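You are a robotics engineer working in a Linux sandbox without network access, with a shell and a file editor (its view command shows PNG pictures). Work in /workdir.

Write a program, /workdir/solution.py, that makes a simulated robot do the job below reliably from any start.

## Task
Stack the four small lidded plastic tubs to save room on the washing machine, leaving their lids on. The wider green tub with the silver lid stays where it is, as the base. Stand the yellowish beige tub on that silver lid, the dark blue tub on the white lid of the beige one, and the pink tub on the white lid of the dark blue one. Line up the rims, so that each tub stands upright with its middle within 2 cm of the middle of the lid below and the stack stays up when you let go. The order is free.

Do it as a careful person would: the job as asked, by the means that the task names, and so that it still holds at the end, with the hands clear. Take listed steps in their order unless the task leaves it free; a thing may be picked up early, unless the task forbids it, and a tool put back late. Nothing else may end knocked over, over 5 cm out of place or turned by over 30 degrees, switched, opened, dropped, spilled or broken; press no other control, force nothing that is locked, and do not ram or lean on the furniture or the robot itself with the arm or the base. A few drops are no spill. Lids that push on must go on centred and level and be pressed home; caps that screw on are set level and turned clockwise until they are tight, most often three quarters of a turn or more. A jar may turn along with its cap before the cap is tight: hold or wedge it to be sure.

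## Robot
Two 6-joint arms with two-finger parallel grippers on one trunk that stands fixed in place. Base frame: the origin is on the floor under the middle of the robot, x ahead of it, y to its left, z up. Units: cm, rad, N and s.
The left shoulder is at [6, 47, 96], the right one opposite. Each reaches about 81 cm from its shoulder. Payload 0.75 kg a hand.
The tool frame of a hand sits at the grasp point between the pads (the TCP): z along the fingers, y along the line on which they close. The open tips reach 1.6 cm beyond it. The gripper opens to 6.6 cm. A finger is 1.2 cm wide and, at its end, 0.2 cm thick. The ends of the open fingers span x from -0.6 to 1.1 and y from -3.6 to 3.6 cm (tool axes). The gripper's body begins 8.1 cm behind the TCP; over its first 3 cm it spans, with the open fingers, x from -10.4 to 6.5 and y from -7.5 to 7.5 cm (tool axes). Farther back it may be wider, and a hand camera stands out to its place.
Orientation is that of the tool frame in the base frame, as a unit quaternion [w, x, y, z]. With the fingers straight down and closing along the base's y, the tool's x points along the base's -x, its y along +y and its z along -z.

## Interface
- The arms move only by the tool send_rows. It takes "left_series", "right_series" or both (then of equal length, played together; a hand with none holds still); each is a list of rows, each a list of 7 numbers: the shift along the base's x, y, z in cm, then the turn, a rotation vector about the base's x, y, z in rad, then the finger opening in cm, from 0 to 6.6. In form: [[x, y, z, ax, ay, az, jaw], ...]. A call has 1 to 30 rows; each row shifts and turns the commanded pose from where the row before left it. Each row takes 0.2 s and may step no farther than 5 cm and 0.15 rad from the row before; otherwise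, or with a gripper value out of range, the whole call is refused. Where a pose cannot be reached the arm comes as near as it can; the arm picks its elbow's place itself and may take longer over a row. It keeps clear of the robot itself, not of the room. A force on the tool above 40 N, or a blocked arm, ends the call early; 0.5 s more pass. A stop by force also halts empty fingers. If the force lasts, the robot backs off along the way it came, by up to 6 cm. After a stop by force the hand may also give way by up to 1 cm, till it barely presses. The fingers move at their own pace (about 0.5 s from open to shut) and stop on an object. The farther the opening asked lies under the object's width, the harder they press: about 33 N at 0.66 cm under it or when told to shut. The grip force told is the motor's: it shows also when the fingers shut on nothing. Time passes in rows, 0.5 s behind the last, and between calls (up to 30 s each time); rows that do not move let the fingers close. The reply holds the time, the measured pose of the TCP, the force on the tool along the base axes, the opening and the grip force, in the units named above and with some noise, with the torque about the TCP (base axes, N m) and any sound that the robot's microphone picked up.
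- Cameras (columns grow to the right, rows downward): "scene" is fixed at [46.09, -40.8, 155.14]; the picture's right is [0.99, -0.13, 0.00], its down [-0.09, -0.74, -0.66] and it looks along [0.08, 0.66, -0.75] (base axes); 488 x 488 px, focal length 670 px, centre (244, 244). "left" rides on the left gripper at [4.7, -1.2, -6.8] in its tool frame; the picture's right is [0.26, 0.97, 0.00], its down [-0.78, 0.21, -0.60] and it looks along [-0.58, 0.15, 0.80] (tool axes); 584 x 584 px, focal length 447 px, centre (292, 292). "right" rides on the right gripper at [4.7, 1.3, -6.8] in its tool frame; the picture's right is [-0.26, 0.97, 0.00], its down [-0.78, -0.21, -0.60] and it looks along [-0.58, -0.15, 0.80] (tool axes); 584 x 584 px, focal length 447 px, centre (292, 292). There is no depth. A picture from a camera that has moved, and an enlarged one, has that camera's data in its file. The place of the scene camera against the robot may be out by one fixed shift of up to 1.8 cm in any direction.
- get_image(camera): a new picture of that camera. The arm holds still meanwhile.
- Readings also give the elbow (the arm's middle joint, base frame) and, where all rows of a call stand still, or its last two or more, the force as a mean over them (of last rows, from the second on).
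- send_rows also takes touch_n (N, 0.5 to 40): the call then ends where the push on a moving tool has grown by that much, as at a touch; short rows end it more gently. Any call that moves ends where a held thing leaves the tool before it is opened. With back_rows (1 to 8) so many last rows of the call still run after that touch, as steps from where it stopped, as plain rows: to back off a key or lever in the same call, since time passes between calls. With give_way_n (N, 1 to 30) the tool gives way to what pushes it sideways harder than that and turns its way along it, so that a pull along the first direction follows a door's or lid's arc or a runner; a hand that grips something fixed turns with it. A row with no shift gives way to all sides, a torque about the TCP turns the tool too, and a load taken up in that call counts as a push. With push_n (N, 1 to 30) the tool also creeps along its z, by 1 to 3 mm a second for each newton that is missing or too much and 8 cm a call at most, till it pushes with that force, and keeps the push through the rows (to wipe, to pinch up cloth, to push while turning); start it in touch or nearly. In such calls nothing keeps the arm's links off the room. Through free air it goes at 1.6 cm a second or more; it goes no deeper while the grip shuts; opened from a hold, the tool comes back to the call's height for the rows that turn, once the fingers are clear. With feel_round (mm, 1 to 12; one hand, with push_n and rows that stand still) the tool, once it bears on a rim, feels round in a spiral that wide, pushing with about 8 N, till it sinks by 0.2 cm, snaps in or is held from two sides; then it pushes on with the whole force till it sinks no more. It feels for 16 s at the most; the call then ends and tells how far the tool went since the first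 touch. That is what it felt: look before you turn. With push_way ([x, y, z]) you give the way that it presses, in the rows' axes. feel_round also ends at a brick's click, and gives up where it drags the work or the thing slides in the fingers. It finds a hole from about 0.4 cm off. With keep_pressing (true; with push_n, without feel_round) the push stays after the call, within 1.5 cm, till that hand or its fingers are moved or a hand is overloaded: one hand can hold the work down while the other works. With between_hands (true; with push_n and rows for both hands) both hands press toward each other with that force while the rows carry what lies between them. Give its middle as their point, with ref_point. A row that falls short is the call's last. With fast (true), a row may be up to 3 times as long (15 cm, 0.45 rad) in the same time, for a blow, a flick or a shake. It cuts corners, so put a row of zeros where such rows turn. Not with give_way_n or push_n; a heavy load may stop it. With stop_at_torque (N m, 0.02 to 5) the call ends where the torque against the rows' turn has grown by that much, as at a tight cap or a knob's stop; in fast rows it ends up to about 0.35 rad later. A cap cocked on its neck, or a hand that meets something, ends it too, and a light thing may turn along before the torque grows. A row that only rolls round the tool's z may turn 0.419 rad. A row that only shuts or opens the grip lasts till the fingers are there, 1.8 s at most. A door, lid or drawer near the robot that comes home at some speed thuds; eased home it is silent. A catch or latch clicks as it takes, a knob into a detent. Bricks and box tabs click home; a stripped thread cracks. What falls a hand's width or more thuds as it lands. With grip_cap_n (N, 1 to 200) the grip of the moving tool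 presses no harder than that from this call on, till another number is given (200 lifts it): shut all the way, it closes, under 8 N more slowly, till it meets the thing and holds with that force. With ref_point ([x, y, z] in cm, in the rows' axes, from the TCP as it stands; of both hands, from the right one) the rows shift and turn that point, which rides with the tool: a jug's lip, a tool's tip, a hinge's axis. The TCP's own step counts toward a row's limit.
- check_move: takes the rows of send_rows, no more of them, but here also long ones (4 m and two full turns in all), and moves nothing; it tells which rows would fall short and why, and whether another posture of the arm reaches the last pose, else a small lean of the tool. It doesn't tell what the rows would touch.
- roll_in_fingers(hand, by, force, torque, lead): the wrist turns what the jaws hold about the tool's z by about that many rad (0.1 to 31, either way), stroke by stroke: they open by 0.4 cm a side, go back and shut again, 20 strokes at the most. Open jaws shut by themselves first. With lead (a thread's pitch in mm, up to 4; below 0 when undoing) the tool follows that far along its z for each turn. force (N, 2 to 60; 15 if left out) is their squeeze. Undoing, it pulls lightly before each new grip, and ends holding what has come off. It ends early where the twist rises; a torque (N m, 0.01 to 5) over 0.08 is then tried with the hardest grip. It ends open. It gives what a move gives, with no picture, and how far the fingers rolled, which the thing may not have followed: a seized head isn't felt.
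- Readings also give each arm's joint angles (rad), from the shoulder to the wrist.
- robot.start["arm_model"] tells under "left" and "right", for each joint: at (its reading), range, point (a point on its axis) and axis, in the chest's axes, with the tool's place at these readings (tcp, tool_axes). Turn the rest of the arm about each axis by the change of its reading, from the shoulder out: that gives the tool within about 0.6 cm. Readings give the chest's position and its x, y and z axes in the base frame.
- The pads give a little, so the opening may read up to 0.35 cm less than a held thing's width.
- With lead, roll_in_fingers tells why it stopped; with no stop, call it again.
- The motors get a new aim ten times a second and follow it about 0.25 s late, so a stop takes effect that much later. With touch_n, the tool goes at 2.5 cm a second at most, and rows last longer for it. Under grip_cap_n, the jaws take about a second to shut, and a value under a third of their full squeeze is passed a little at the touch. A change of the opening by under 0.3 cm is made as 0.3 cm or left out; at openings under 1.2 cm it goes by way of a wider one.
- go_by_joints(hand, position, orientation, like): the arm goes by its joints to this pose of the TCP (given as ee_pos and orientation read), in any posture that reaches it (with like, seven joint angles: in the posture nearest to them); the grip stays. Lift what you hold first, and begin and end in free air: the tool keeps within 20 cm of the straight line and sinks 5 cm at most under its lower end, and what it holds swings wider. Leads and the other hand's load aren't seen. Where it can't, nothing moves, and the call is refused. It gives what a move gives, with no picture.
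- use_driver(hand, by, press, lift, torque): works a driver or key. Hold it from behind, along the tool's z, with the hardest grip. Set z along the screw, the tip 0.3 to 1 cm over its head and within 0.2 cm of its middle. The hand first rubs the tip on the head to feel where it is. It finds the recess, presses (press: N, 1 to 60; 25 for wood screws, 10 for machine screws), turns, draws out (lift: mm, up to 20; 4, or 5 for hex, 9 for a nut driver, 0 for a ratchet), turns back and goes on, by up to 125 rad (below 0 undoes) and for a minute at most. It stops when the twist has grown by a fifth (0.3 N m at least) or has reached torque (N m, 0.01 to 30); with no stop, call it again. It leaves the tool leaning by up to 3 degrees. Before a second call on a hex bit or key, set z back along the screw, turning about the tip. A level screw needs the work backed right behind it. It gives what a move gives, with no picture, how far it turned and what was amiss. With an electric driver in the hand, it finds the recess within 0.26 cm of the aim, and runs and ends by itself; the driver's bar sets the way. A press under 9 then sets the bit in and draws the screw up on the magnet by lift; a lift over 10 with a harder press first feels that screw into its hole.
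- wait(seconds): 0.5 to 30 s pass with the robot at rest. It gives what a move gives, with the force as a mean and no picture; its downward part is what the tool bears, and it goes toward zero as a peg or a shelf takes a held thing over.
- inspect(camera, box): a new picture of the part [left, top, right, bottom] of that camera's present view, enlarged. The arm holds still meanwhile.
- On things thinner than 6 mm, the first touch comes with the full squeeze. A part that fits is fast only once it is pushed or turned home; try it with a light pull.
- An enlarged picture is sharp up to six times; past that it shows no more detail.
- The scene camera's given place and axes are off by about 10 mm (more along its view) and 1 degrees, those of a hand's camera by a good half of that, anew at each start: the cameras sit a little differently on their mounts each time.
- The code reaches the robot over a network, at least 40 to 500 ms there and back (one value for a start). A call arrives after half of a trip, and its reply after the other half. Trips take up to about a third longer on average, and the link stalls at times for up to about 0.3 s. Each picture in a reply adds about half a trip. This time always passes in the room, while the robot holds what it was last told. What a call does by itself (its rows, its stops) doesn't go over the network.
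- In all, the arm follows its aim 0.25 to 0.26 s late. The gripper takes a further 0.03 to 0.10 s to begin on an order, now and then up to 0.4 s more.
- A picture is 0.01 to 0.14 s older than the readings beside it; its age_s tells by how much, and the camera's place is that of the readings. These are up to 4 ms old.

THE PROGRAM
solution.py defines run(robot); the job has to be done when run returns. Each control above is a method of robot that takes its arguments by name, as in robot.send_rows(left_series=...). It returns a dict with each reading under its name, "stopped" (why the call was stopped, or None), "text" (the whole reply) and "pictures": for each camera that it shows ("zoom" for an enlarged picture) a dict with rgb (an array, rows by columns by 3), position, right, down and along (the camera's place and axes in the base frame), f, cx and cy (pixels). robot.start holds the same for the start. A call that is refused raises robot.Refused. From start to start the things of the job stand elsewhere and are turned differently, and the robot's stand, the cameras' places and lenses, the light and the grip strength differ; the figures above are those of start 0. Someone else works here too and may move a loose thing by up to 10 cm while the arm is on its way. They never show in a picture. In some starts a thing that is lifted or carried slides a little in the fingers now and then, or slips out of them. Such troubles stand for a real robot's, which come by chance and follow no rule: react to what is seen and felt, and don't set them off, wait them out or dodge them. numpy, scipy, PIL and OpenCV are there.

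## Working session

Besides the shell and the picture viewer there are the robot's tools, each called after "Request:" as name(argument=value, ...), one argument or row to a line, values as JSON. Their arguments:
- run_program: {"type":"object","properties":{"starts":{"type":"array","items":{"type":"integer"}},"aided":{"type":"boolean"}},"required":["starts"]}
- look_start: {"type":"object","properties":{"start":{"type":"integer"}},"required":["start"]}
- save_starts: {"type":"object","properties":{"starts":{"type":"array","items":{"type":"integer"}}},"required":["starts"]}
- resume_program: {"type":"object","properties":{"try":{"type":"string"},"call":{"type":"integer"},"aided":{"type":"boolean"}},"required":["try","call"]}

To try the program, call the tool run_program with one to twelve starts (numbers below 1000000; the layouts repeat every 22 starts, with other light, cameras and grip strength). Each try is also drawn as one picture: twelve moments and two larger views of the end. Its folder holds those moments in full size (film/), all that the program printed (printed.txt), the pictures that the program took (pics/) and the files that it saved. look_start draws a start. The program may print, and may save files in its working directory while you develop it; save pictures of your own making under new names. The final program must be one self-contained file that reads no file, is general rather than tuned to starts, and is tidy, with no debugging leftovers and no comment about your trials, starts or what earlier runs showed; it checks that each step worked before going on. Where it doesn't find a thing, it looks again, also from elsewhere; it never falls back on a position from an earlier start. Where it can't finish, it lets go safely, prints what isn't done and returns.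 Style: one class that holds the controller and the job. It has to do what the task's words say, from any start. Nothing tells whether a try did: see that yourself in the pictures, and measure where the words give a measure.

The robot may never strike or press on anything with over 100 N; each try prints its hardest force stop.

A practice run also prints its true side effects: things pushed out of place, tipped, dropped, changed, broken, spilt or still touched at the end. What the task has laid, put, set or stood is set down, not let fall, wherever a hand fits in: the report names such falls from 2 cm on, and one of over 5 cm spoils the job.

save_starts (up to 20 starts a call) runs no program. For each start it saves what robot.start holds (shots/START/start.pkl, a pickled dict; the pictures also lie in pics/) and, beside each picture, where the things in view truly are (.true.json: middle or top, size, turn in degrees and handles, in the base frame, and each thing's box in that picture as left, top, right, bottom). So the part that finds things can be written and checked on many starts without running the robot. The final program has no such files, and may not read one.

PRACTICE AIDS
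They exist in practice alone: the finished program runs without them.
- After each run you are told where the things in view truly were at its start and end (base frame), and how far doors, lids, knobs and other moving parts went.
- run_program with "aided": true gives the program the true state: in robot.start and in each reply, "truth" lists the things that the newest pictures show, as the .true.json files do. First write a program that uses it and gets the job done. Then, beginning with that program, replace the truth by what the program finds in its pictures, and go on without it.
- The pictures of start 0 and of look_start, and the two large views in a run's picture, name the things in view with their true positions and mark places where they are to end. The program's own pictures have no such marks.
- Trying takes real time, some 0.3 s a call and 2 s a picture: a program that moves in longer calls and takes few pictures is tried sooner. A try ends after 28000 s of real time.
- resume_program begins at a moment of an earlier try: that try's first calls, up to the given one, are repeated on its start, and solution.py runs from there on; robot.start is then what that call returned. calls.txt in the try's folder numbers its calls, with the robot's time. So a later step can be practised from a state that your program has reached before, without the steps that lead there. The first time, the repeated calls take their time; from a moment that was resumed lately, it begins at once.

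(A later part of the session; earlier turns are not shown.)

Request:
run_program(
  starts=[2212,2213,2214,2215,2216,2217,2218,2219,2220,2221],
)

```text
start 2212: the program ran to its end; ended at 198 s after 127 calls; force stops 0; side effects: none; picture: runs/018_start2212/film.png
truly, at the start (base frame, cm): body butter jar middle [55.0, -14.6, 87.5], turned 90.0 degrees; clay mask lid middle [57.0, -1.6, 89.8], turned 90.0 degrees; night cream jar middle [55.0, 11.4, 87.0], turned 90.0 degrees; body butter lid middle [55.0, -14.6, 90.8], turned 90.0 degrees; sugar scrub jar middle [45.0, -6.6, 87.0], turned 90.0 degrees; night cream lid middle [55.0, 11.4, 89.8], turned 90.0 degrees; dosing cup middle [44.6, -27.6, 88.5], turned 90.0 degrees; sugar scrub lid middle [45.0, -6.6, 89.8], turned 90.0 degrees; washing machine power button middle [37.0, -20.0, 76.0], slid to -0.0 (shut 0.0, open 0.2); washing machine start button middle [37.0, -30.5, 76.0], slid to -0.0 (shut 0.0, open 0.2); washing machine soap drawer middle [45.3, 13.6, 77.0], slid to 0.0 (shut 0.0, open 20.0); washing machine program dial middle [36.2, -4.5, 77.6], turned to -0.0 degrees (shut 0.0, open 315.0); jug of liquid wash middle [64.6, -27.6, 91.5], turned -90.0 degrees; clay mask jar middle [57.0, -1.6, 87.0], turned 90.0 degrees; tumble dryer start button middle [35.0, 32.5, 76.0], slid to -0.0 (shut 0.0, open 0.2); tumble dryer power button middle [35.0, 43.0, 76.0], slid to -0.0 (shut 0.0, open 0.2)
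truly, at the end (base frame, cm): body butter jar middle [56.8, -1.7, 93.0], turned 98.0 degrees; clay mask lid middle [57.1, -1.5, 89.8], turned 89.0 degrees; night cream jar middle [56.7, -1.6, 99.0], turned 82.0 degrees; body butter lid middle [56.8, -1.7, 96.3], turned 98.0 degrees; sugar scrub jar middle [56.5, -1.8, 104.4], turned 85.0 degrees; night cream lid middle [56.7, -1.6, 101.7], turned 82.0 degrees; dosing cup middle [44.6, -27.6, 88.5], turned 90.0 degrees; sugar scrub lid middle [56.5, -1.8, 107.2], turned 85.0 degrees; washing machine soap drawer middle [45.3, 13.6, 77.0], slid to 0.0 (shut 0.0, open 20.0); jug of liquid wash middle [64.6, -27.6, 91.5], turned -90.0 degrees; washing machine program dial middle [36.2, -4.5, 77.6], turned to -0.0 degrees (shut 0.0, open 315.0); clay mask jar middle [57.1, -1.5, 87.0], turned 89.0 degrees
truly, parts that move: washing machine power button slides from 0 (shut) to 2 (open) mm: -0 at the start, -0 to -0 on the way, -0 at the end; washing machine start button slides from 0 (shut) to 2 (open) mm: -0 at the start, -0 to -0 on the way, -0 at the end; washing machine soap drawer slides from 0 (shut) to 200 (open) mm: 0 at the start, 0 to 0 on the way, 0 at the end; washing machine program dial turns from 0 (shut) to 315 (open) degrees: -0 at the start, -0 to -0 on the way, -0 at the end; tumble dryer start button slides from 0 (shut) to 2 (open) mm: -0 at the start, -0 to -0 on the way, -0 at the end; tumble dryer power button slides from 0 (shut) to 2 (open) mm: -0 at the start, -0 to -0 on the way, -0 at the end; washer tap lever turns from 0 (shut) to 90 (open) degrees: -0 at the start, -0 to -0 on the way, -0 at the end; limescale remover spray trigger turns from 0 (shut) to 20 (open) degrees: -0 at the start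, -0 to -0 on the way, -0 at the end
The tubs are stacked, 0.3, 0.0, 0.3 cm off the middles of the lids below.

start 2213: the program ran to its end; ended at 250 s after 155 calls; force stops 0; side effects: none; picture: runs/018_start2213/film.png
truly, at the start (base frame, cm): body butter jar middle [55.0, -4.5, 87.5], turned 90.0 degrees; clay mask lid middle [57.0, 8.5, 89.8], turned 90.0 degrees; night cream jar middle [55.0, 21.5, 87.0], turned 90.0 degrees; body butter lid middle [55.0, -4.5, 90.8], turned 90.0 degrees; sugar scrub jar middle [45.0, 3.5, 87.0], turned 90.0 degrees; night cream lid middle [55.0, 21.5, 89.8], turned 90.0 degrees; sugar scrub lid middle [45.0, 3.5, 89.8], turned 90.0 degrees; washing machine program dial middle [36.2, 5.5, 77.6], turned to -0.0 degrees (shut 0.0, open 315.0); clay mask jar middle [57.0, 8.5, 87.0], turned 90.0 degrees; washing machine soap drawer middle [45.3, 23.6, 77.0], slid to 0.0 (shut 0.0, open 20.0); tumble dryer start button middle [35.0, 42.5, 76.0], slid to -0.0 (shut 0.0, open 0.2); dosing cup middle [44.6, -17.5, 88.5], turned 90.0 degrees
truly, at the end (base frame, cm): body butter jar middle [57.0, 8.2, 93.0], turned 112.0 degrees; clay mask lid middle [57.0, 8.5, 89.8], turned 90.0 degrees; night cream jar middle [56.7, 8.4, 99.0], turned 79.0 degrees; body butter lid middle [57.0, 8.2, 96.3], turned 112.0 degrees; sugar scrub jar middle [56.6, 8.4, 104.4], turned 101.0 degrees; night cream lid middle [56.7, 8.4, 101.7], turned 79.0 degrees; dosing cup middle [44.6, -17.5, 88.5], turned 90.0 degrees; sugar scrub lid middle [56.6, 8.4, 107.2], turned 101.0 degrees; washing machine power button middle [37.0, -10.0, 76.0], slid to -0.0 (shut 0.0, open 0.2); jug of liquid wash middle [64.6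, -17.5, 91.5], turned -90.0 degrees; washing machine soap drawer middle [45.3, 23.6, 77.0], slid to 0.0 (shut 0.0, open 20.0); clay mask jar middle [57.0, 8.5, 87.0], turned 90.0 degrees; washing machine program dial middle [36.2, 5.5, 77.6], turned to -0.0 degrees (shut 0.0, open 315.0)
truly, parts that move: washing machine program dial turns from 0 (shut) to 315 (open) degrees: -0 at the start, -0 to -0 on the way, -0 at the end; washing machine soap drawer slides from 0 (shut) to 200 (open) mm: 0 at the start, 0 to 0 on the way, 0 at the end; tumble dryer start button slides from 0 (shut) to 2 (open) mm: -0 at the start, -0 to -0 on the way, -0 at the end; tumble dryer power button slides from 0 (shut) to 2 (open) mm: -0 at the start, -0 to -0 on the way, -0 at the end; tumble dryer program dial turns from 0 (shut) to 315 (open) degrees: -0 at the start, -0 to -0 on the way, -0 at the end; tap spout turns from 0 (shut) to 60 (open) degrees: 0 at the start, 0 to 0 on the way, 0 at the end; washing machine power button slides from 0 (shut) to 2 (open) mm: -0 at the start, -0 to -0 on the way, -0 at the end; washing machine start button slides from 0 (shut) to 2 (open) mm: -0 at the start, -0 to -0 on the way, -0 at the end
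The tubs are stacked, 0.3, 0.3, 0.1 cm off the middles of the lids below.

start 2214: the program ran to its end; ended at 243 s after 134 calls; force stops 0; side effects: none; picture: runs/018_start2214/film.png
truly, at the start (base frame, cm): body butter jar middle [50.1, -10.0, 87.5], turned 90.0 degrees; clay mask lid middle [52.1, 3.0, 89.8], turned 90.0 degrees; night cream jar middle [50.1, 16.0, 87.0], turned 90.0 degrees; body butter lid middle [50.1, -10.0, 90.8], turned 90.0 degrees; sugar scrub jar middle [40.1, -2.0, 87.0], turned 90.0 degrees; night cream lid middle [50.1, 16.0, 89.8], turned 90.0 degrees; sugar scrub lid middle [40.1, -2.0, 89.8], turned 90.0 degrees; clay mask jar middle [52.1, 3.0, 87.0], turned 90.0 degrees; washing machine soap drawer middle [45.3, 13.6, 77.0], slid to 0.0 (shut 0.0, open 20.0); tumble dryer start button middle [35.0, 32.5, 76.0], slid to -0.0 (shut 0.0, open 0.2); washing machine program dial middle [36.2, -4.5, 77.6], turned to -0.0 degrees (shut 0.0, open 315.0); tumble dryer power button middle [35.0, 43.0, 76.0], slid to -0.0 (shut 0.0, open 0.2)
truly, at the end (base frame, cm): body butter jar middle [51.6, 2.6, 93.0], turned 95.0 degrees; clay mask lid middle [52.1, 3.0, 89.8], turned 90.0 degrees; night cream jar middle [51.5, 2.8, 99.0], turned 80.0 degrees; body butter lid middle [51.6, 2.6, 96.3], turned 95.0 degrees; sugar scrub jar middle [51.5, 2.9, 104.4], turned 102.0 degrees; night cream lid middle [51.5, 2.8, 101.7], turned 80.0 degrees; dosing cup middle [39.7, -23.0, 88.5], turned 90.0 degrees; sugar scrub lid middle [51.5, 2.9, 107.2], turned 102.0 degrees; washing machine power button middle [37.0, -20.0, 76.0], slid to -0.0 (shut 0.0, open 0.2); jug of liquid wash middle [59.7, -23.0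, 91.5], turned -90.0 degrees; washing machine program dial middle [36.2, -4.5, 77.6], turned to -0.0 degrees (shut 0.0, open 315.0); washing machine soap drawer middle [45.3, 13.6, 77.0], slid to 0.0 (shut 0.0, open 20.0); clay mask jar middle [52.1, 3.0, 87.0], turned 90.0 degrees
truly, parts that move: washing machine soap drawer slides from 0 (shut) to 200 (open) mm: 0 at the start, 0 to 0 on the way, 0 at the end; tumble dryer start button slides from 0 (shut) to 2 (open) mm: -0 at the start, -0 to -0 on the way, -0 at the end; washing machine program dial turns from 0 (shut) to 315 (open) degrees: -0 at the start, -0 to -0 on the way, -0 at the end; tumble dryer power button slides from 0 (shut) to 2 (open) mm: -0 at the start, -0 to -0 on the way, -0 at the end; tumble dryer program dial turns from 0 (shut) to 315 (open) degrees: -0 at the start, -0 to -0 on the way, -0 at the end; tap spout turns from 0 (shut) to 60 (open) degrees: 0 at the start, 0 to 0 on the way, 0 at the end; washing machine power button slides from 0 (shut) to 2 (open) mm: -0 at the start, -0 to -0 on the way, -0 at the end; washing machine start button slides from 0 (shut) to 2 (open) mm: -0 at the start, -0 to -0 on the way, -0 at the end
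The tubs are stacked, 0.6, 0.3, 0.1 cm off the middles of the lids below.

start 2215: the program ran to its end; ended at 276 s after 161 calls; force stops 0; side effects: none; picture: runs/018_start2215/film.png
truly, at the start (base frame, cm): body butter jar middle [60.0, -13.7, 87.5], turned 90.0 degrees; clay mask lid middle [62.0, -0.7, 89.8], turned 90.0 degrees; night cream jar middle [60.0, 12.3, 87.0], turned 90.0 degrees; body butter lid middle [60.0, -13.7, 90.8], turned 90.0 degrees; sugar scrub jar middle [50.0, -5.7, 87.0], turned 90.0 degrees; night cream lid middle [60.0, 12.3, 89.8], turned 90.0 degrees; sugar scrub lid middle [50.0, -5.7, 89.8], turned 90.0 degrees; dosing cup middle [49.6, -26.7, 88.5], turned 90.0 degrees; washing machine program dial middle [41.2, 0.5, 77.6], turned to -0.0 degrees (shut 0.0, open 315.0); washing machine power button middle [42.0, -15.0, 76.0], slid to -0.0 (shut 0.0, open 0.2); washing machine soap drawer middle [50.3, 18.6, 77.0], slid to 0.0 (shut 0.0, open 20.0); washing machine start button middle [42.0, -25.5, 76.0], slid to -0.0 (shut 0.0, open 0.2); clay mask jar middle [62.0, -0.7, 87.0], turned 90.0 degrees; tumble dryer start button middle [40.0, 37.5, 76.0], slid to -0.0 (shut 0.0, open 0.2); jug of liquid wash middle [69.6, -26.7, 91.5], turned -90.0 degrees
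truly, at the end (base frame, cm): body butter jar middle [61.9, -1.0, 93.0], turned 99.0 degrees; clay mask lid middle [62.0, -0.7, 89.8], turned 90.0 degrees; night cream jar middle [61.9, -0.8, 99.0], turned 83.0 degrees; body butter lid middle [61.9, -1.0, 96.3], turned 99.0 degrees; sugar scrub jar middle [61.5, -0.8, 104.4], turned 85.0 degrees; night cream lid middle [61.9, -0.8, 101.7], turned 83.0 degrees; dosing cup middle [49.6, -26.7, 88.5], turned 90.0 degrees; sugar scrub lid middle [61.5, -0.8, 107.2], turned 85.0 degrees; washing machine soap drawer middle [50.3, 18.6, 77.0], slid to 0.0 (shut 0.0, open 20.0); jug of liquid wash middle [69.6, -26.7, 91.5], turned -90.0 degrees; washing machine program dial middle [41.2, 0.5, 77.6], turned to -0.0 degrees (shut 0.0, open 315.0); clay mask jar middle [62.0, -0.7, 87.0], turned 90.0 degrees
truly, parts that move: washing machine program dial turns from 0 (shut) to 315 (open) degrees: -0 at the start, -0 to -0 on the way, -0 at the end; washing machine power button slides from 0 (shut) to 2 (open) mm: -0 at the start, -0 to -0 on the way, -0 at the end; washing machine soap drawer slides from 0 (shut) to 200 (open) mm: 0 at the start, 0 to 0 on the way, 0 at the end; washing machine start button slides from 0 (shut) to 2 (open) mm: -0 at the start, -0 to -0 on the way, -0 at the end; tumble dryer start button slides from 0 (shut) to 2 (open) mm: -0 at the start, -0 to -0 on the way, -0 at the end; tumble dryer program dial turns from 0 (shut) to 315 (open) degrees: -0 at the start, -0 to -0 on the way, -0 at the end; tumble dryer power button slides from 0 (shut) to 2 (open) mm: -0 at the start, -0 to -0 on the way, -0 at the end; washer tap lever turns from 0 (shut) to 90 (open) degrees: -0 at the start, -0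 to -0 on the way, -0 at the end
The tubs are stacked, 0.3, 0.1, 0.4 cm off the middles of the lids below.

start 2216: the program ran to its end; ended at 276 s after 169 calls; force stops 0; side effects: none; picture: runs/018_start2216/film.png
truly, at the start (base frame, cm): body butter jar middle [50.9, -5.0, 87.5], turned 90.0 degrees; clay mask lid middle [52.9, 8.0, 89.8], turned 90.0 degrees; night cream jar middle [50.9, 21.0, 87.0], turned 90.0 degrees; body butter lid middle [50.9, -5.0, 90.8], turned 90.0 degrees; sugar scrub jar middle [40.9, 3.0, 87.0], turned 90.0 degrees; night cream lid middle [50.9, 21.0, 89.8], turned 90.0 degrees; sugar scrub lid middle [40.9, 3.0, 89.8], turned 90.0 degrees; clay mask jar middle [52.9, 8.0, 87.0], turned 90.0 degrees; washing machine soap drawer middle [45.3, 18.6, 77.0], slid to 0.0 (shut 0.0, open 20.0); tumble dryer start button middle [35.0, 37.5, 76.0], slid to -0.0 (shut 0.0, open 0.2); washing machine program dial middle [36.2, 0.5, 77.6], turned to -0.0 degrees (shut 0.0, open 315.0); tap spout middle [76.5, -65.0, 113.0], turned to 0.0 degrees (shut 0.0, open 60.0); dosing cup middle [40.5, -18.0, 88.5], turned 90.0 degrees; glass cleaner spray trigger middle [80.6, 25.7, 107.5], turned to -0.0 degrees (shut 0.0, open 20.0)
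truly, at the end (base frame, cm): body butter jar middle [52.9, 7.8, 93.0], turned 97.0 degrees; clay mask lid middle [52.9, 8.0, 89.8], turned 90.0 degrees; night cream jar middle [52.6, 7.6, 99.0], turned 78.0 degrees; body butter lid middle [52.9, 7.8, 96.3], turned 97.0 degrees; sugar scrub jar middle [52.7, 7.7, 104.4], turned 95.0 degrees; night cream lid middle [52.6, 7.6, 101.7], turned 78.0 degrees; dosing cup middle [40.5, -18.0, 88.5], turned 90.0 degrees; sugar scrub lid middle [52.7, 7.7, 107.2], turned 95.0 degrees; jug of liquid wash middle [60.5, -18.0, 91.5], turned -90.0 degrees; washing machine power button middle [37.0, -15.0, 76.0], slid to -0.0 (shut 0.0, open 0.2); washing machine program dial middle [36.2, 0.5, 77.6], turned to -0.0 degrees (shut 0.0, open 315.0); washing machine soap drawer middle [45.3, 18.6, 77.0], slid to 0.0 (shut 0.0, open 20.0); clay mask jar middle [52.9, 8.0, 87.0], turned 90.0 degrees
truly, parts that move: washing machine soap drawer slides from 0 (shut) to 200 (open) mm: 0 at the start, 0 to 0 on the way, 0 at the end; tumble dryer start button slides from 0 (shut) to 2 (open) mm: -0 at the start, -0 to -0 on the way, -0 at the end; washing machine program dial turns from 0 (shut) to 315 (open) degrees: -0 at the start, -0 to -0 on the way, -0 at the end; tap spout turns from 0 (shut) to 60 (open) degrees: 0 at the start, 0 to 0 on the way, 0 at the end; glass cleaner spray trigger turns from 0 (shut) to 20 (open) degrees: -0 at the start, -0 to -0 on the way, -0 at the end; tumble dryer power button slides from 0 (shut) to 2 (open) mm: -0 at the start, -0 to -0 on the way, -0 at the end; washing machine power button slides from 0 (shut) to 2 (open) mm: -0 at the start, -0 to -0 on the way, -0 at the end; washing machine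 start button slides from 0 (shut) to 2 (open) mm: -0 at the start, -0 to -0 on the way, -0 at the end
The tubs are stacked, 0.2, 0.4, 0.1 cm off the middles of the lids below.

start 2217: the program ran to its end; ended at 203 s after 136 calls; force stops 0; side effects: none; picture: runs/018_start2217/film.png
truly, at the start (base frame, cm): body butter jar middle [55.0, -4.1, 87.5], turned 90.0 degrees; clay mask lid middle [57.0, 8.9, 89.8], turned 90.0 degrees; night cream jar middle [55.0, 21.9, 87.0], turned 90.0 degrees; body butter lid middle [55.0, -4.1, 90.8], turned 90.0 degrees; sugar scrub jar middle [45.0, 3.9, 87.0], turned 90.0 degrees; night cream lid middle [55.0, 21.9, 89.8], turned 90.0 degrees; sugar scrub lid middle [45.0, 3.9, 89.8], turned 90.0 degrees; washing machine soap drawer middle [45.3, 13.6, 77.0], slid to 0.0 (shut 0.0, open 20.0); tumble dryer start button middle [35.0, 32.5, 76.0], slid to -0.0 (shut 0.0, open 0.2); clay mask jar middle [57.0, 8.9, 87.0], turned 90.0 degrees; washing machine program dial middle [36.2, -4.5, 77.6], turned to -0.0 degrees (shut 0.0, open 315.0); tumble dryer power button middle [35.0, 43.0, 76.0], slid to -0.0 (shut 0.0, open 0.2); dosing cup middle [44.6, -17.1, 88.5], turned 90.0 degrees
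truly, at the end (base frame, cm): body butter jar middle [56.3, 8.8, 93.0], turned 95.0 degrees; clay mask lid middle [57.0, 8.9, 89.8], turned 90.0 degrees; night cream jar middle [56.3, 8.9, 99.0], turned 80.0 degrees; body butter lid middle [56.3, 8.8, 96.3], turned 95.0 degrees; sugar scrub jar middle [56.1, 8.8, 104.4], turned 103.0 degrees; night cream lid middle [56.3, 8.9, 101.7], turned 80.0 degrees; dosing cup middle [44.6, -17.1, 88.5], turned 90.0 degrees; sugar scrub lid middle [56.1, 8.8, 107.2], turned 103.0 degrees; washing machine program dial middle [36.2, -4.5, 77.6], turned to -0.0 degrees (shut 0.0, open 315.0); jug of liquid wash middle [64.6, -17.1, 91.5], turned -90.0 degrees; washing machine soap drawer middle [45.3, 13.6, 77.0], slid to 0.0 (shut 0.0, open 20.0); clay mask jar middle [57.0, 8.9, 87.0], turned 90.0 degrees
truly, parts that move: washing machine soap drawer slides from 0 (shut) to 200 (open) mm: 0 at the start, 0 to 0 on the way, 0 at the end; tumble dryer start button slides from 0 (shut) to 2 (open) mm: -0 at the start, -0 to -0 on the way, -0 at the end; washing machine program dial turns from 0 (shut) to 315 (open) degrees: -0 at the start, -0 to -0 on the way, -0 at the end; tumble dryer power button slides from 0 (shut) to 2 (open) mm: -0 at the start, -0 to -0 on the way, -0 at the end; tumble dryer program dial turns from 0 (shut) to 315 (open) degrees: -0 at the start, -0 to -0 on the way, -0 at the end; washing machine power button slides from 0 (shut) to 2 (open) mm: -0 at the start, -0 to -0 on the way, -0 at the end; washing machine start button slides from 0 (shut) to 2 (open) mm: -0 at the start, -0 to -0 on the way, -0 at the end; limescale remover spray trigger turns from 0 (shut) to 20 (open) degrees: -0 at the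 start, -0 to -0 on the way, -0 at the end
The tubs are stacked, 0.7, 0.2, 0.1 cm off the middles of the lids below.

start 2218: the program ran to its end; ended at 260 s after 166 calls; force stops 0; side effects: none; picture: runs/018_start2218/film.png
truly, at the start (base frame, cm): body butter jar middle [62.9, -10.0, 87.5], turned 90.0 degrees; clay mask lid middle [64.9, 3.0, 89.8], turned 90.0 degrees; night cream jar middle [62.9, 16.0, 87.0], turned 90.0 degrees; body butter lid middle [62.9, -10.0, 90.8], turned 90.0 degrees; sugar scrub jar middle [52.9, -2.0, 87.0], turned 90.0 degrees; night cream lid middle [62.9, 16.0, 89.8], turned 90.0 degrees; sugar scrub lid middle [52.9, -2.0, 89.8], turned 90.0 degrees; washing machine program dial middle [36.2, -4.5, 77.6], turned to -0.0 degrees (shut 0.0, open 315.0); washing machine soap drawer middle [45.3, 13.6, 77.0], slid to 0.0 (shut 0.0, open 20.0); tumble dryer start button middle [35.0, 32.5, 76.0], slid to -0.0 (shut 0.0, open 0.2); tap spout middle [76.5, -70.0, 113.0], turned to 0.0 degrees (shut 0.0, open 60.0); clay mask jar middle [64.9, 3.0, 87.0], turned 90.0 degrees
truly, at the end (base frame, cm): body butter jar middle [64.8, 3.4, 93.0], turned 111.0 degrees; clay mask lid middle [64.9, 3.0, 89.8], turned 90.0 degrees; night cream jar middle [64.9, 3.7, 99.0], turned 84.0 degrees; body butter lid middle [64.8, 3.4, 96.3], turned 111.0 degrees; sugar scrub jar middle [64.7, 3.7, 104.4], turned 101.0 degrees; night cream lid middle [64.9, 3.7, 101.7], turned 84.0 degrees; dosing cup middle [52.5, -23.0, 88.5], turned 90.0 degrees; sugar scrub lid middle [64.7, 3.7, 107.2], turned 101.0 degrees; washing machine soap drawer middle [45.3, 13.6, 77.0], slid to 0.0 (shut 0.0, open 20.0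); washing machine program dial middle [36.2, -4.5, 77.6], turned to -0.0 degrees (shut 0.0, open 315.0); jug of liquid wash middle [72.5, -23.0, 91.5], turned -90.0 degrees; clay mask jar middle [64.9, 3.0, 87.0], turned 90.0 degrees; glass cleaner spray trigger middle [80.6, 20.7, 107.5], turned to -0.0 degrees (shut 0.0, open 20.0); glass cleaner spray middle [80.6, 17.0, 98.5], turned -90.0 degrees; limescale remover spray trigger middle [80.6, 4.7, 107.5], turned to -0.0 degrees (shut 0.0, open 20.0)
truly, parts that move: washing machine program dial turns from 0 (shut) to 315 (open) degrees: -0 at the start, -0 to -0 on the way, -0 at the end; washing machine soap drawer slides from 0 (shut) to 200 (open) mm: 0 at the start, 0 to 0 on the way, 0 at the end; tumble dryer start button slides from 0 (shut) to 2 (open) mm: -0 at the start, -0 to -0 on the way, -0 at the end; tap spout turns from 0 (shut) to 60 (open) degrees: 0 at the start, 0 to 0 on the way, 0 at the end; tumble dryer power button slides from 0 (shut) to 2 (open) mm: -0 at the start, -0 to -0 on the way, -0 at the end; glass cleaner spray trigger turns from 0 (shut) to 20 (open) degrees: -0 at the start, -0 to -0 on the way, -0 at the end; limescale remover spray trigger turns from 0 (shut) to 20 (open) degrees: -0 at the start, -0 to -0 on the way, -0 at the end; washing machine power button slides from 0 (shut) to 2 (open) mm: -0 at the start, -0 to -0 on the way, -0 at the end
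The tubs are stacked, 0.4, 0.3, 0.2 cm off the middles of the lids below.

start 2219: the program ran to its end; ended at 294 s after 166 calls; force stops 0; side effects: none; picture: runs/018_start2219/film.png
truly, at the start (base frame, cm): body butter jar middle [59.6, -10.0, 87.5], turned 90.0 degrees; clay mask lid middle [61.6, 3.0, 89.8], turned 90.0 degrees; night cream jar middle [59.6, 16.0, 87.0], turned 90.0 degrees; body butter lid middle [59.6, -10.0, 90.8], turned 90.0 degrees; sugar scrub jar middle [49.6, -2.0, 87.0], turned 90.0 degrees; night cream lid middle [59.6, 16.0, 89.8], turned 90.0 degrees; sugar scrub lid middle [49.6, -2.0, 89.8], turned 90.0 degrees; washing machine soap drawer middle [45.3, 13.6, 77.0], slid to 0.0 (shut 0.0, open 20.0); washing machine program dial middle [36.2, -4.5, 77.6], turned to -0.0 degrees (shut 0.0, open 315.0); tumble dryer start button middle [35.0, 32.5, 76.0], slid to -0.0 (shut 0.0, open 0.2); clay mask jar middle [61.6, 3.0, 87.0], turned 90.0 degrees; tap spout middle [76.5, -70.0, 113.0], turned to 0.0 degrees (shut 0.0, open 60.0); dosing cup middle [49.2, -23.0, 88.5], turned 90.0 degrees
truly, at the end (base frame, cm): body butter jar middle [61.3, 3.1, 93.0], turned 111.0 degrees; clay mask lid middle [61.6, 3.0, 89.8], turned 90.0 degrees; night cream jar middle [61.1, 2.9, 99.0], turned 80.0 degrees; body butter lid middle [61.3, 3.1, 96.3], turned 111.0 degrees; sugar scrub jar middle [61.0, 2.9, 104.4], turned 98.0 degrees; night cream lid middle [61.1, 2.9, 101.7], turned 80.0 degrees; dosing cup middle [49.2, -23.0, 88.5], turned 90.0 degrees; sugar scrub lid middle [61.0, 2.9, 107.2], turned 98.0 degrees; washing machine soap drawer middle [45.3, 13.6, 77.0], slid to 0.0 (shut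 0.0, open 20.0); washing machine program dial middle [36.2, -4.5, 77.6], turned to -0.0 degrees (shut 0.0, open 315.0); jug of liquid wash middle [69.2, -23.0, 91.5], turned -90.0 degrees; clay mask jar middle [61.6, 3.0, 87.0], turned 90.0 degrees; glass cleaner spray trigger middle [80.6, 20.7, 107.5], turned to -0.0 degrees (shut 0.0, open 20.0)
truly, parts that move: washing machine soap drawer slides from 0 (shut) to 200 (open) mm: 0 at the start, 0 to 0 on the way, 0 at the end; washing machine program dial turns from 0 (shut) to 315 (open) degrees: -0 at the start, -0 to -0 on the way, -0 at the end; tumble dryer start button slides from 0 (shut) to 2 (open) mm: -0 at the start, -0 to -0 on the way, -0 at the end; tap spout turns from 0 (shut) to 60 (open) degrees: 0 at the start, 0 to 0 on the way, 0 at the end; glass cleaner spray trigger turns from 0 (shut) to 20 (open) degrees: -0 at the start, -0 to -0 on the way, -0 at the end; tumble dryer power button slides from 0 (shut) to 2 (open) mm: -0 at the start, -0 to -0 on the way, -0 at the end; washing machine power button slides from 0 (shut) to 2 (open) mm: -0 at the start, -0 to -0 on the way, -0 at the end; washing machine start button slides from 0 (shut) to 2 (open) mm: -0 at the start, -0 to -0 on the way, -0 at the end
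The tubs are stacked, 0.3, 0.3, 0.1 cm off the middles of the lids below.

start 2220: the program ran to its end; ended at 324 s after 186 calls; force stops 0; side effects: none; picture: runs/018_start2220/film.png
truly, at the start (base frame, cm): body butter jar middle [62.5, -10.0, 87.5], turned 90.0 degrees; clay mask lid middle [64.5, 3.0, 89.8], turned 90.0 degrees; night cream jar middle [62.5, 16.0, 87.0], turned 90.0 degrees; body butter lid middle [62.5, -10.0, 90.8], turned 90.0 degrees; sugar scrub jar middle [52.5, -2.0, 87.0], turned 90.0 degrees; night cream lid middle [62.5, 16.0, 89.8], turned 90.0 degrees; sugar scrub lid middle [52.5, -2.0, 89.8], turned 90.0 degrees; washing machine soap drawer middle [45.3, 13.6, 77.0], slid to 0.0 (shut 0.0, open 20.0); washing machine program dial middle [36.2, -4.5, 77.6], turned to -0.0 degrees (shut 0.0, open 315.0); tumble dryer start button middle [35.0, 32.5, 76.0], slid to -0.0 (shut 0.0, open 0.2); clay mask jar middle [64.5, 3.0, 87.0], turned 90.0 degrees; tap spout middle [76.5, -70.0, 113.0], turned to 0.0 degrees (shut 0.0, open 60.0); dosing cup middle [52.1, -23.0, 88.5], turned 90.0 degrees
truly, at the end (base frame, cm): body butter jar middle [64.3, 3.1, 93.0], turned 113.0 degrees; clay mask lid middle [64.6, 2.9, 89.8], turned 89.0 degrees; night cream jar middle [64.1, 3.2, 99.0], turned 82.0 degrees; body butter lid middle [64.3, 3.1, 96.3], turned 113.0 degrees; sugar scrub jar middle [63.9, 3.5, 104.4], turned 99.0 degrees; night cream lid middle [64.1, 3.2, 101.7], turned 82.0 degrees; dosing cup middle [52.1, -23.0, 88.5], turned 90.0 degrees; sugar scrub lid middle [63.9, 3.5, 107.2], turned 99.0 degrees; washing machine soap drawer middle [45.3, 13.6, 77.0], slid to 0.0 (shut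 0.0, open 20.0); washing machine start button middle [37.0, -30.5, 76.0], slid to -0.0 (shut 0.0, open 0.2); jug of liquid wash middle [72.1, -23.0, 91.5], turned -90.0 degrees; clay mask jar middle [64.6, 2.9, 87.0], turned 89.0 degrees; glass cleaner spray trigger middle [80.6, 20.7, 107.5], turned to -0.0 degrees (shut 0.0, open 20.0); glass cleaner spray middle [80.6, 17.0, 98.5], turned -90.0 degrees; limescale remover spray trigger middle [80.6, 4.7, 107.5], turned to -0.0 degrees (shut 0.0, open 20.0)
truly, parts that move: washing machine soap drawer slides from 0 (shut) to 200 (open) mm: 0 at the start, 0 to 0 on the way, 0 at the end; washing machine program dial turns from 0 (shut) to 315 (open) degrees: -0 at the start, -0 to -0 on the way, -0 at the end; tumble dryer start button slides from 0 (shut) to 2 (open) mm: -0 at the start, -0 to -0 on the way, -0 at the end; tap spout turns from 0 (shut) to 60 (open) degrees: 0 at the start, 0 to 0 on the way, 0 at the end; tumble dryer power button slides from 0 (shut) to 2 (open) mm: -0 at the start, -0 to -0 on the way, -0 at the end; limescale remover spray trigger turns from 0 (shut) to 20 (open) degrees: -0 at the start, -0 to -0 on the way, -0 at the end; glass cleaner spray trigger turns from 0 (shut) to 20 (open) degrees: -0 at the start, -0 to -0 on the way, -0 at the end; washing machine power button slides from 0 (shut) to 2 (open) mm: -0 at the start, -0 to -0 on the way, -0 at the end
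Setback: the beige tub has slid in the fingers.
The tubs are stacked, 0.3, 0.2, 0.3 cm off the middles of the lids below.

start 2221: the program ran to its end; ended at 306 s after 167 calls; force stops 0; side effects: none; picture: runs/018_start2221/film.png
truly, at the start (base frame, cm): body butter jar middle [62.5, -10.0, 87.5], turned 90.0 degrees; clay mask lid middle [64.5, 3.0, 89.8], turned 90.0 degrees; night cream jar middle [62.5, 16.0, 87.0], turned 90.0 degrees; body butter lid middle [62.5, -10.0, 90.8], turned 90.0 degrees; sugar scrub jar middle [52.5, -2.0, 87.0], turned 90.0 degrees; night cream lid middle [62.5, 16.0, 89.8], turned 90.0 degrees; sugar scrub lid middle [52.5, -2.0, 89.8], turned 90.0 degrees; washing machine soap drawer middle [45.3, 13.6, 77.0], slid to 0.0 (shut 0.0, open 20.0); tumble dryer start button middle [35.0, 32.5, 76.0], slid to -0.0 (shut 0.0, open 0.2); washing machine program dial middle [36.2, -4.5, 77.6], turned to -0.0 degrees (shut 0.0, open 315.0); clay mask jar middle [64.5, 3.0, 87.0], turned 90.0 degrees; tap spout middle [76.5, -70.0, 113.0], turned to 0.0 degrees (shut 0.0, open 60.0)
truly, at the end (base frame, cm): body butter jar middle [64.4, 3.2, 93.0], turned 111.0 degrees; clay mask lid middle [64.5, 3.0, 89.8], turned 90.0 degrees; night cream jar middle [64.0, 3.2, 99.0], turned 83.0 degrees; body butter lid middle [64.4, 3.2, 96.3], turned 111.0 degrees; sugar scrub jar middle [63.8, 3.3, 104.4], turned 101.0 degrees; night cream lid middle [64.0, 3.2, 101.7], turned 83.0 degrees; dosing cup middle [52.1, -23.0, 88.5], turned 90.0 degrees; sugar scrub lid middle [63.8, 3.3, 107.2], turned 101.0 degrees; washing machine soap drawer middle [45.3, 13.6, 77.0], slid to 0.0 (shut 0.0, open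 20.0); washing machine program dial middle [36.2, -4.5, 77.6], turned to -0.0 degrees (shut 0.0, open 315.0); jug of liquid wash middle [72.1, -23.0, 91.5], turned -90.0 degrees; clay mask jar middle [64.5, 3.0, 87.0], turned 90.0 degrees; glass cleaner spray trigger middle [80.6, 20.7, 107.5], turned to -0.0 degrees (shut 0.0, open 20.0); glass cleaner spray middle [80.6, 17.0, 98.5], turned -90.0 degrees; limescale remover spray trigger middle [80.6, 4.7, 107.5], turned to -0.0 degrees (shut 0.0, open 20.0)
truly, parts that move: washing machine soap drawer slides from 0 (shut) to 200 (open) mm: 0 at the start, 0 to 0 on the way, 0 at the end; tumble dryer start button slides from 0 (shut) to 2 (open) mm: -0 at the start, -0 to -0 on the way, -0 at the end; washing machine program dial turns from 0 (shut) to 315 (open) degrees: -0 at the start, -0 to -0 on the way, -0 at the end; tap spout turns from 0 (shut) to 60 (open) degrees: 0 at the start, 0 to 0 on the way, 0 at the end; tumble dryer program dial turns from 0 (shut) to 315 (open) degrees: -0 at the start, -0 to -0 on the way, -0 at the end; glass cleaner spray trigger turns from 0 (shut) to 20 (open) degrees: -0 at the start, -0 to -0 on the way, -0 at the end; tumble dryer power button slides from 0 (shut) to 2 (open) mm: -0 at the start, -0 to -0 on the way, -0 at the end; limescale remover spray trigger turns from 0 (shut) to 20 (open) degrees: -0 at the start, -0 to -0 on the way, -0 at the end
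The tubs are stacked, 0.3, 0.4, 0.2 cm off the middles of the lids below.
```

Request:
run_program(
  starts=[31337,48211,77003,104729,250007,333331,417293,524287,611953,746773,868019,999983],
)

```text
start 31337: the program ran to its end; ended at 235 s after 158 calls; force stops 0; side effects: none; picture: runs/019_start31337/film.png
truly, at the start (base frame, cm): body butter jar middle [55.0, -5.8, 87.5], turned 90.0 degrees; clay mask lid middle [57.0, 7.2, 89.8], turned 90.0 degrees; night cream jar middle [55.0, 20.2, 87.0], turned 90.0 degrees; body butter lid middle [55.0, -5.8, 90.8], turned 90.0 degrees; sugar scrub jar middle [45.0, 2.2, 87.0], turned 90.0 degrees; night cream lid middle [55.0, 20.2, 89.8], turned 90.0 degrees; sugar scrub lid middle [45.0, 2.2, 89.8], turned 90.0 degrees; washing machine program dial middle [36.2, -4.5, 77.6], turned to -0.0 degrees (shut 0.0, open 315.0); washing machine soap drawer middle [45.3, 13.6, 77.0], slid to 0.0 (shut 0.0, open 20.0); clay mask jar middle [57.0, 7.2, 87.0], turned 90.0 degrees; dosing cup middle [44.6, -18.8, 88.5], turned 90.0 degrees
truly, at the end (base frame, cm): body butter jar middle [56.4, 7.2, 93.0], turned 122.0 degrees; clay mask lid middle [57.0, 7.2, 89.8], turned 90.0 degrees; night cream jar middle [55.9, 7.8, 99.0], turned 84.0 degrees; body butter lid middle [56.4, 7.2, 96.3], turned 122.0 degrees; sugar scrub jar middle [55.6, 8.2, 104.4], turned 103.0 degrees; night cream lid middle [55.9, 7.8, 101.7], turned 84.0 degrees; dosing cup middle [44.6, -18.8, 88.5], turned 90.0 degrees; sugar scrub lid middle [55.6, 8.2, 107.2], turned 103.0 degrees; washing machine program dial middle [36.2, -4.5, 77.6], turned to -0.0 degrees (shut 0.0, open 315.0); jug of liquid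 wash middle [64.6, -18.8, 91.5], turned -90.0 degrees; washing machine soap drawer middle [45.3, 13.6, 77.0], slid to 0.0 (shut 0.0, open 20.0); clay mask jar middle [57.0, 7.2, 87.0], turned 90.0 degrees
truly, parts that move: washing machine program dial turns from 0 (shut) to 315 (open) degrees: -0 at the start, -0 to -0 on the way, -0 at the end; washing machine soap drawer slides from 0 (shut) to 200 (open) mm: 0 at the start, 0 to 0 on the way, 0 at the end; tumble dryer power button slides from 0 (shut) to 2 (open) mm: -0 at the start, -0 to -0 on the way, -0 at the end; tumble dryer start button slides from 0 (shut) to 2 (open) mm: -0 at the start, -0 to -0 on the way, -0 at the end; tap spout turns from 0 (shut) to 60 (open) degrees: 0 at the start, 0 to 0 on the way, 0 at the end; washing machine power button slides from 0 (shut) to 2 (open) mm: -0 at the start, -0 to -0 on the way, -0 at the end; washing machine start button slides from 0 (shut) to 2 (open) mm: -0 at the start, -0 to -0 on the way, -0 at the end; limescale remover spray trigger turns from 0 (shut) to 20 (open) degrees: -0 at the start, -0 to -0 on the way, -0 at the end
The tubs are stacked, 0.7, 0.8, 0.5 cm off the middles of the lids below.

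start 48211: the program ran to its end; ended at 448 s after 242 calls; force stops 0; side effects: none; picture: runs/019_start48211/film.png
truly, at the start (base frame, cm): body butter jar middle [55.0, -5.8, 87.5], turned 90.0 degrees; clay mask lid middle [57.0, 7.2, 89.8], turned 90.0 degrees; night cream jar middle [55.0, 20.2, 87.0], turned 90.0 degrees; body butter lid middle [55.0, -5.8, 90.8], turned 90.0 degrees; sugar scrub jar middle [45.0, 2.2, 87.0], turned 90.0 degrees; night cream lid middle [55.0, 20.2, 89.8], turned 90.0 degrees; sugar scrub lid middle [45.0, 2.2, 89.8], turned 90.0 degrees; tumble dryer start button middle [35.0, 32.5, 76.0], slid to -0.0 (shut 0.0, open 0.2); washing machine soap drawer middle [45.3, 13.6, 77.0], slid to 0.0 (shut 0.0, open 20.0); clay mask jar middle [57.0, 7.2, 87.0], turned 90.0 degrees; washing machine program dial middle [36.2, -4.5, 77.6], turned to -0.0 degrees (shut 0.0, open 315.0); tumble dryer power button middle [35.0, 43.0, 76.0], slid to -0.0 (shut 0.0, open 0.2)
truly, at the end (base frame, cm): body butter jar middle [55.0, -5.8, 87.5], turned 90.0 degrees; clay mask lid middle [57.0, 7.2, 89.8], turned 90.0 degrees; night cream jar middle [55.0, 20.2, 87.0], turned 90.0 degrees; body butter lid middle [55.0, -5.8, 90.8], turned 90.0 degrees; sugar scrub jar middle [45.0, 2.2, 87.0], turned 90.0 degrees; night cream lid middle [55.0, 20.2, 89.8], turned 90.0 degrees; dosing cup middle [44.6, -18.8, 88.5], turned 90.0 degrees; sugar scrub lid middle [45.0, 2.2, 89.8], turned 90.0 degrees; washing machine program dial middle [36.2, -4.5, 77.6], turned to -0.0 degrees (shut 0.0, open 315.0); washing machine power button middle [37.0, -20.0, 76.0], slid to -0.0 (shut 0.0, open 0.2); jug of liquid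 wash middle [64.6, -18.8, 91.5], turned -90.0 degrees; washing machine soap drawer middle [45.3, 13.6, 77.0], slid to 0.0 (shut 0.0, open 20.0); clay mask jar middle [57.0, 7.2, 87.0], turned 90.0 degrees
truly, parts that move: tumble dryer start button slides from 0 (shut) to 2 (open) mm: -0 at the start, -0 to -0 on the way, -0 at the end; washing machine soap drawer slides from 0 (shut) to 200 (open) mm: 0 at the start, 0 to 0 on the way, 0 at the end; washing machine program dial turns from 0 (shut) to 315 (open) degrees: -0 at the start, -0 to -0 on the way, -0 at the end; tumble dryer power button slides from 0 (shut) to 2 (open) mm: -0 at the start, -0 to -0 on the way, -0 at the end; tap spout turns from 0 (shut) to 60 (open) degrees: 0 at the start, 0 to 0 on the way, 0 at the end; washing machine power button slides from 0 (shut) to 2 (open) mm: -0 at the start, -0 to -0 on the way, -0 at the end; washing machine start button slides from 0 (shut) to 2 (open) mm: -0 at the start, -0 to -0 on the way, -0 at the end; tumble dryer program dial turns from 0 (shut) to 315 (open) degrees: -0 at the start, -0 to -0 on the way, -0 at the end
Setback: the blue tub is not where it was.
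Setback: the blue tub is not where it was.
Setback: the blue tub is not where it was.
Setback: the blue tub is not where it was.
Setback: the blue tub is not where it was.
Setback: the blue tub is not where it was.
Setback: the blue tub is not where it was.
Setback: the blue tub is not where it was.
Setback: the blue tub is not where it was.
Setback: the blue tub is not where it was.
Setback: the blue tub is not where it was.
Setback: the blue tub is not where it was.
Setback: the blue tub is not where it was.
Setback: the blue tub is not where it was.
Setback: the blue tub is not where it was.
Setback: the blue tub is not where it was.
Setback: the blue tub is not where it was.
Setback: the blue tub is not where it was.
Setback: the blue tub is not where it was.
Setback: the blue tub is not where it was.
Not done: the beige tub does not stand in the middle of the green tub's lid.
Not done: the blue tub does not stand in the middle of the beige tub's lid.
Not done: the pink tub does not stand in the middle of the blue tub's lid.

start 77003: the program ran to its end; ended at 244 s after 159 calls; force stops 0; side effects: none; picture: runs/019_start77003/film.png
truly, at the start (base frame, cm): body butter jar middle [55.0, -14.1, 87.5], turned 90.0 degrees; clay mask lid middle [57.0, -1.1, 89.8], turned 90.0 degrees; night cream jar middle [55.0, 11.9, 87.0], turned 90.0 degrees; body butter lid middle [55.0, -14.1, 90.8], turned 90.0 degrees; sugar scrub jar middle [45.0, -6.1, 87.0], turned 90.0 degrees; night cream lid middle [55.0, 11.9, 89.8], turned 90.0 degrees; sugar scrub lid middle [45.0, -6.1, 89.8], turned 90.0 degrees; dosing cup middle [44.6, -27.1, 88.5], turned 90.0 degrees; washing machine power button middle [37.0, -20.0, 76.0], slid to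 -0.0 (shut 0.0, open 0.2); washing machine program dial middle [36.2, -4.5, 77.6], turned to -0.0 degrees (shut 0.0, open 315.0); washing machine start button middle [37.0, -30.5, 76.0], slid to -0.0 (shut 0.0, open 0.2); washing machine soap drawer middle [45.3, 13.6, 77.0], slid to 0.0 (shut 0.0, open 20.0); clay mask jar middle [57.0, -1.1, 87.0], turned 90.0 degrees; jug of liquid wash middle [64.6, -27.1, 91.5], turned -90.0 degrees; tumble dryer start button middle [35.0, 32.5, 76.0], slid to -0.0 (shut 0.0, open 0.2)
truly, at the end (base frame, cm): body butter jar middle [56.8, -1.0, 93.0], turned 99.0 degrees; clay mask lid middle [57.0, -1.1, 89.8], turned 90.0 degrees; night cream jar middle [56.7, -1.1, 99.0], turned 81.0 degrees; body butter lid middle [56.8, -1.0, 96.3], turned 99.0 degrees; sugar scrub jar middle [56.5, -1.0, 104.4], turned 87.0 degrees; night cream lid middle [56.7, -1.1, 101.7], turned 81.0 degrees; dosing cup middle [44.6, -27.1, 88.5], turned 90.0 degrees; sugar scrub lid middle [56.5, -1.0, 107.2], turned 87.0 degrees; washing machine power button middle [37.0, -20.0, 76.0], slid to -0.0 (shut 0.0, open 0.2); washing machine soap drawer middle [45.3, 13.6, 77.0], slid to 0.0 (shut 0.0, open 20.0); washing machine program dial middle [36.2, -4.5, 77.6], turned to -0.0 degrees (shut 0.0, open 315.0); jug of liquid wash middle [64.6, -27.1, 91.5], turned -90.0 degrees; clay mask jar middle [57.0, -1.1, 87.0], turned 90.0 degrees
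truly, parts that move: washing machine power button slides from 0 (shut) to 2 (open) mm: -0 at the start, -0 to -0 on the way, -0 at the end; washing machine program dial turns from 0 (shut) to 315 (open) degrees: -0 at the start, -0 to -0 on the way, -0 at the end; washing machine start button slides from 0 (shut) to 2 (open) mm: -0 at the start, -0 to -0 on the way, -0 at the end; washing machine soap drawer slides from 0 (shut) to 200 (open) mm: 0 at the start, 0 to 0 on the way, 0 at the end; tumble dryer start button slides from 0 (shut) to 2 (open) mm: -0 at the start, -0 to -0 on the way, -0 at the end; tumble dryer power button slides from 0 (shut) to 2 (open) mm: -0 at the start, -0 to -0 on the way, -0 at the end; limescale remover spray trigger turns from 0 (shut) to 20 (open) degrees: -0 at the start, -0 to -0 on the way, -0 at the end; washer tap lever turns from 0 (shut) to 90 (open) degrees: -0 at the start, -0 to -0 on the way, -0 at the end
The tubs are stacked, 0.3, 0.1, 0.2 cm off the middles of the lids below.

start 104729: the program ran to its end; ended at 240 s after 156 calls; force stops 0; side effects: none; picture: runs/019_start104729/film.png
truly, at the start (base frame, cm): body butter jar middle [55.0, -5.8, 87.5], turned 90.0 degrees; clay mask lid middle [57.0, 7.2, 89.8], turned 90.0 degrees; night cream jar middle [55.0, 20.2, 87.0], turned 90.0 degrees; body butter lid middle [55.0, -5.8, 90.8], turned 90.0 degrees; sugar scrub jar middle [45.0, 2.2, 87.0], turned 90.0 degrees; night cream lid middle [55.0, 20.2, 89.8], turned 90.0 degrees; sugar scrub lid middle [45.0, 2.2, 89.8], turned 90.0 degrees; washing machine soap drawer middle [45.3, 13.6, 77.0], slid to 0.0 (shut 0.0, open 20.0); clay mask jar middle [57.0, 7.2, 87.0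], turned 90.0 degrees; tumble dryer start button middle [35.0, 32.5, 76.0], slid to -0.0 (shut 0.0, open 0.2); washing machine program dial middle [36.2, -4.5, 77.6], turned to -0.0 degrees (shut 0.0, open 315.0); tumble dryer power button middle [35.0, 43.0, 76.0], slid to -0.0 (shut 0.0, open 0.2); dosing cup middle [44.6, -18.8, 88.5], turned 90.0 degrees
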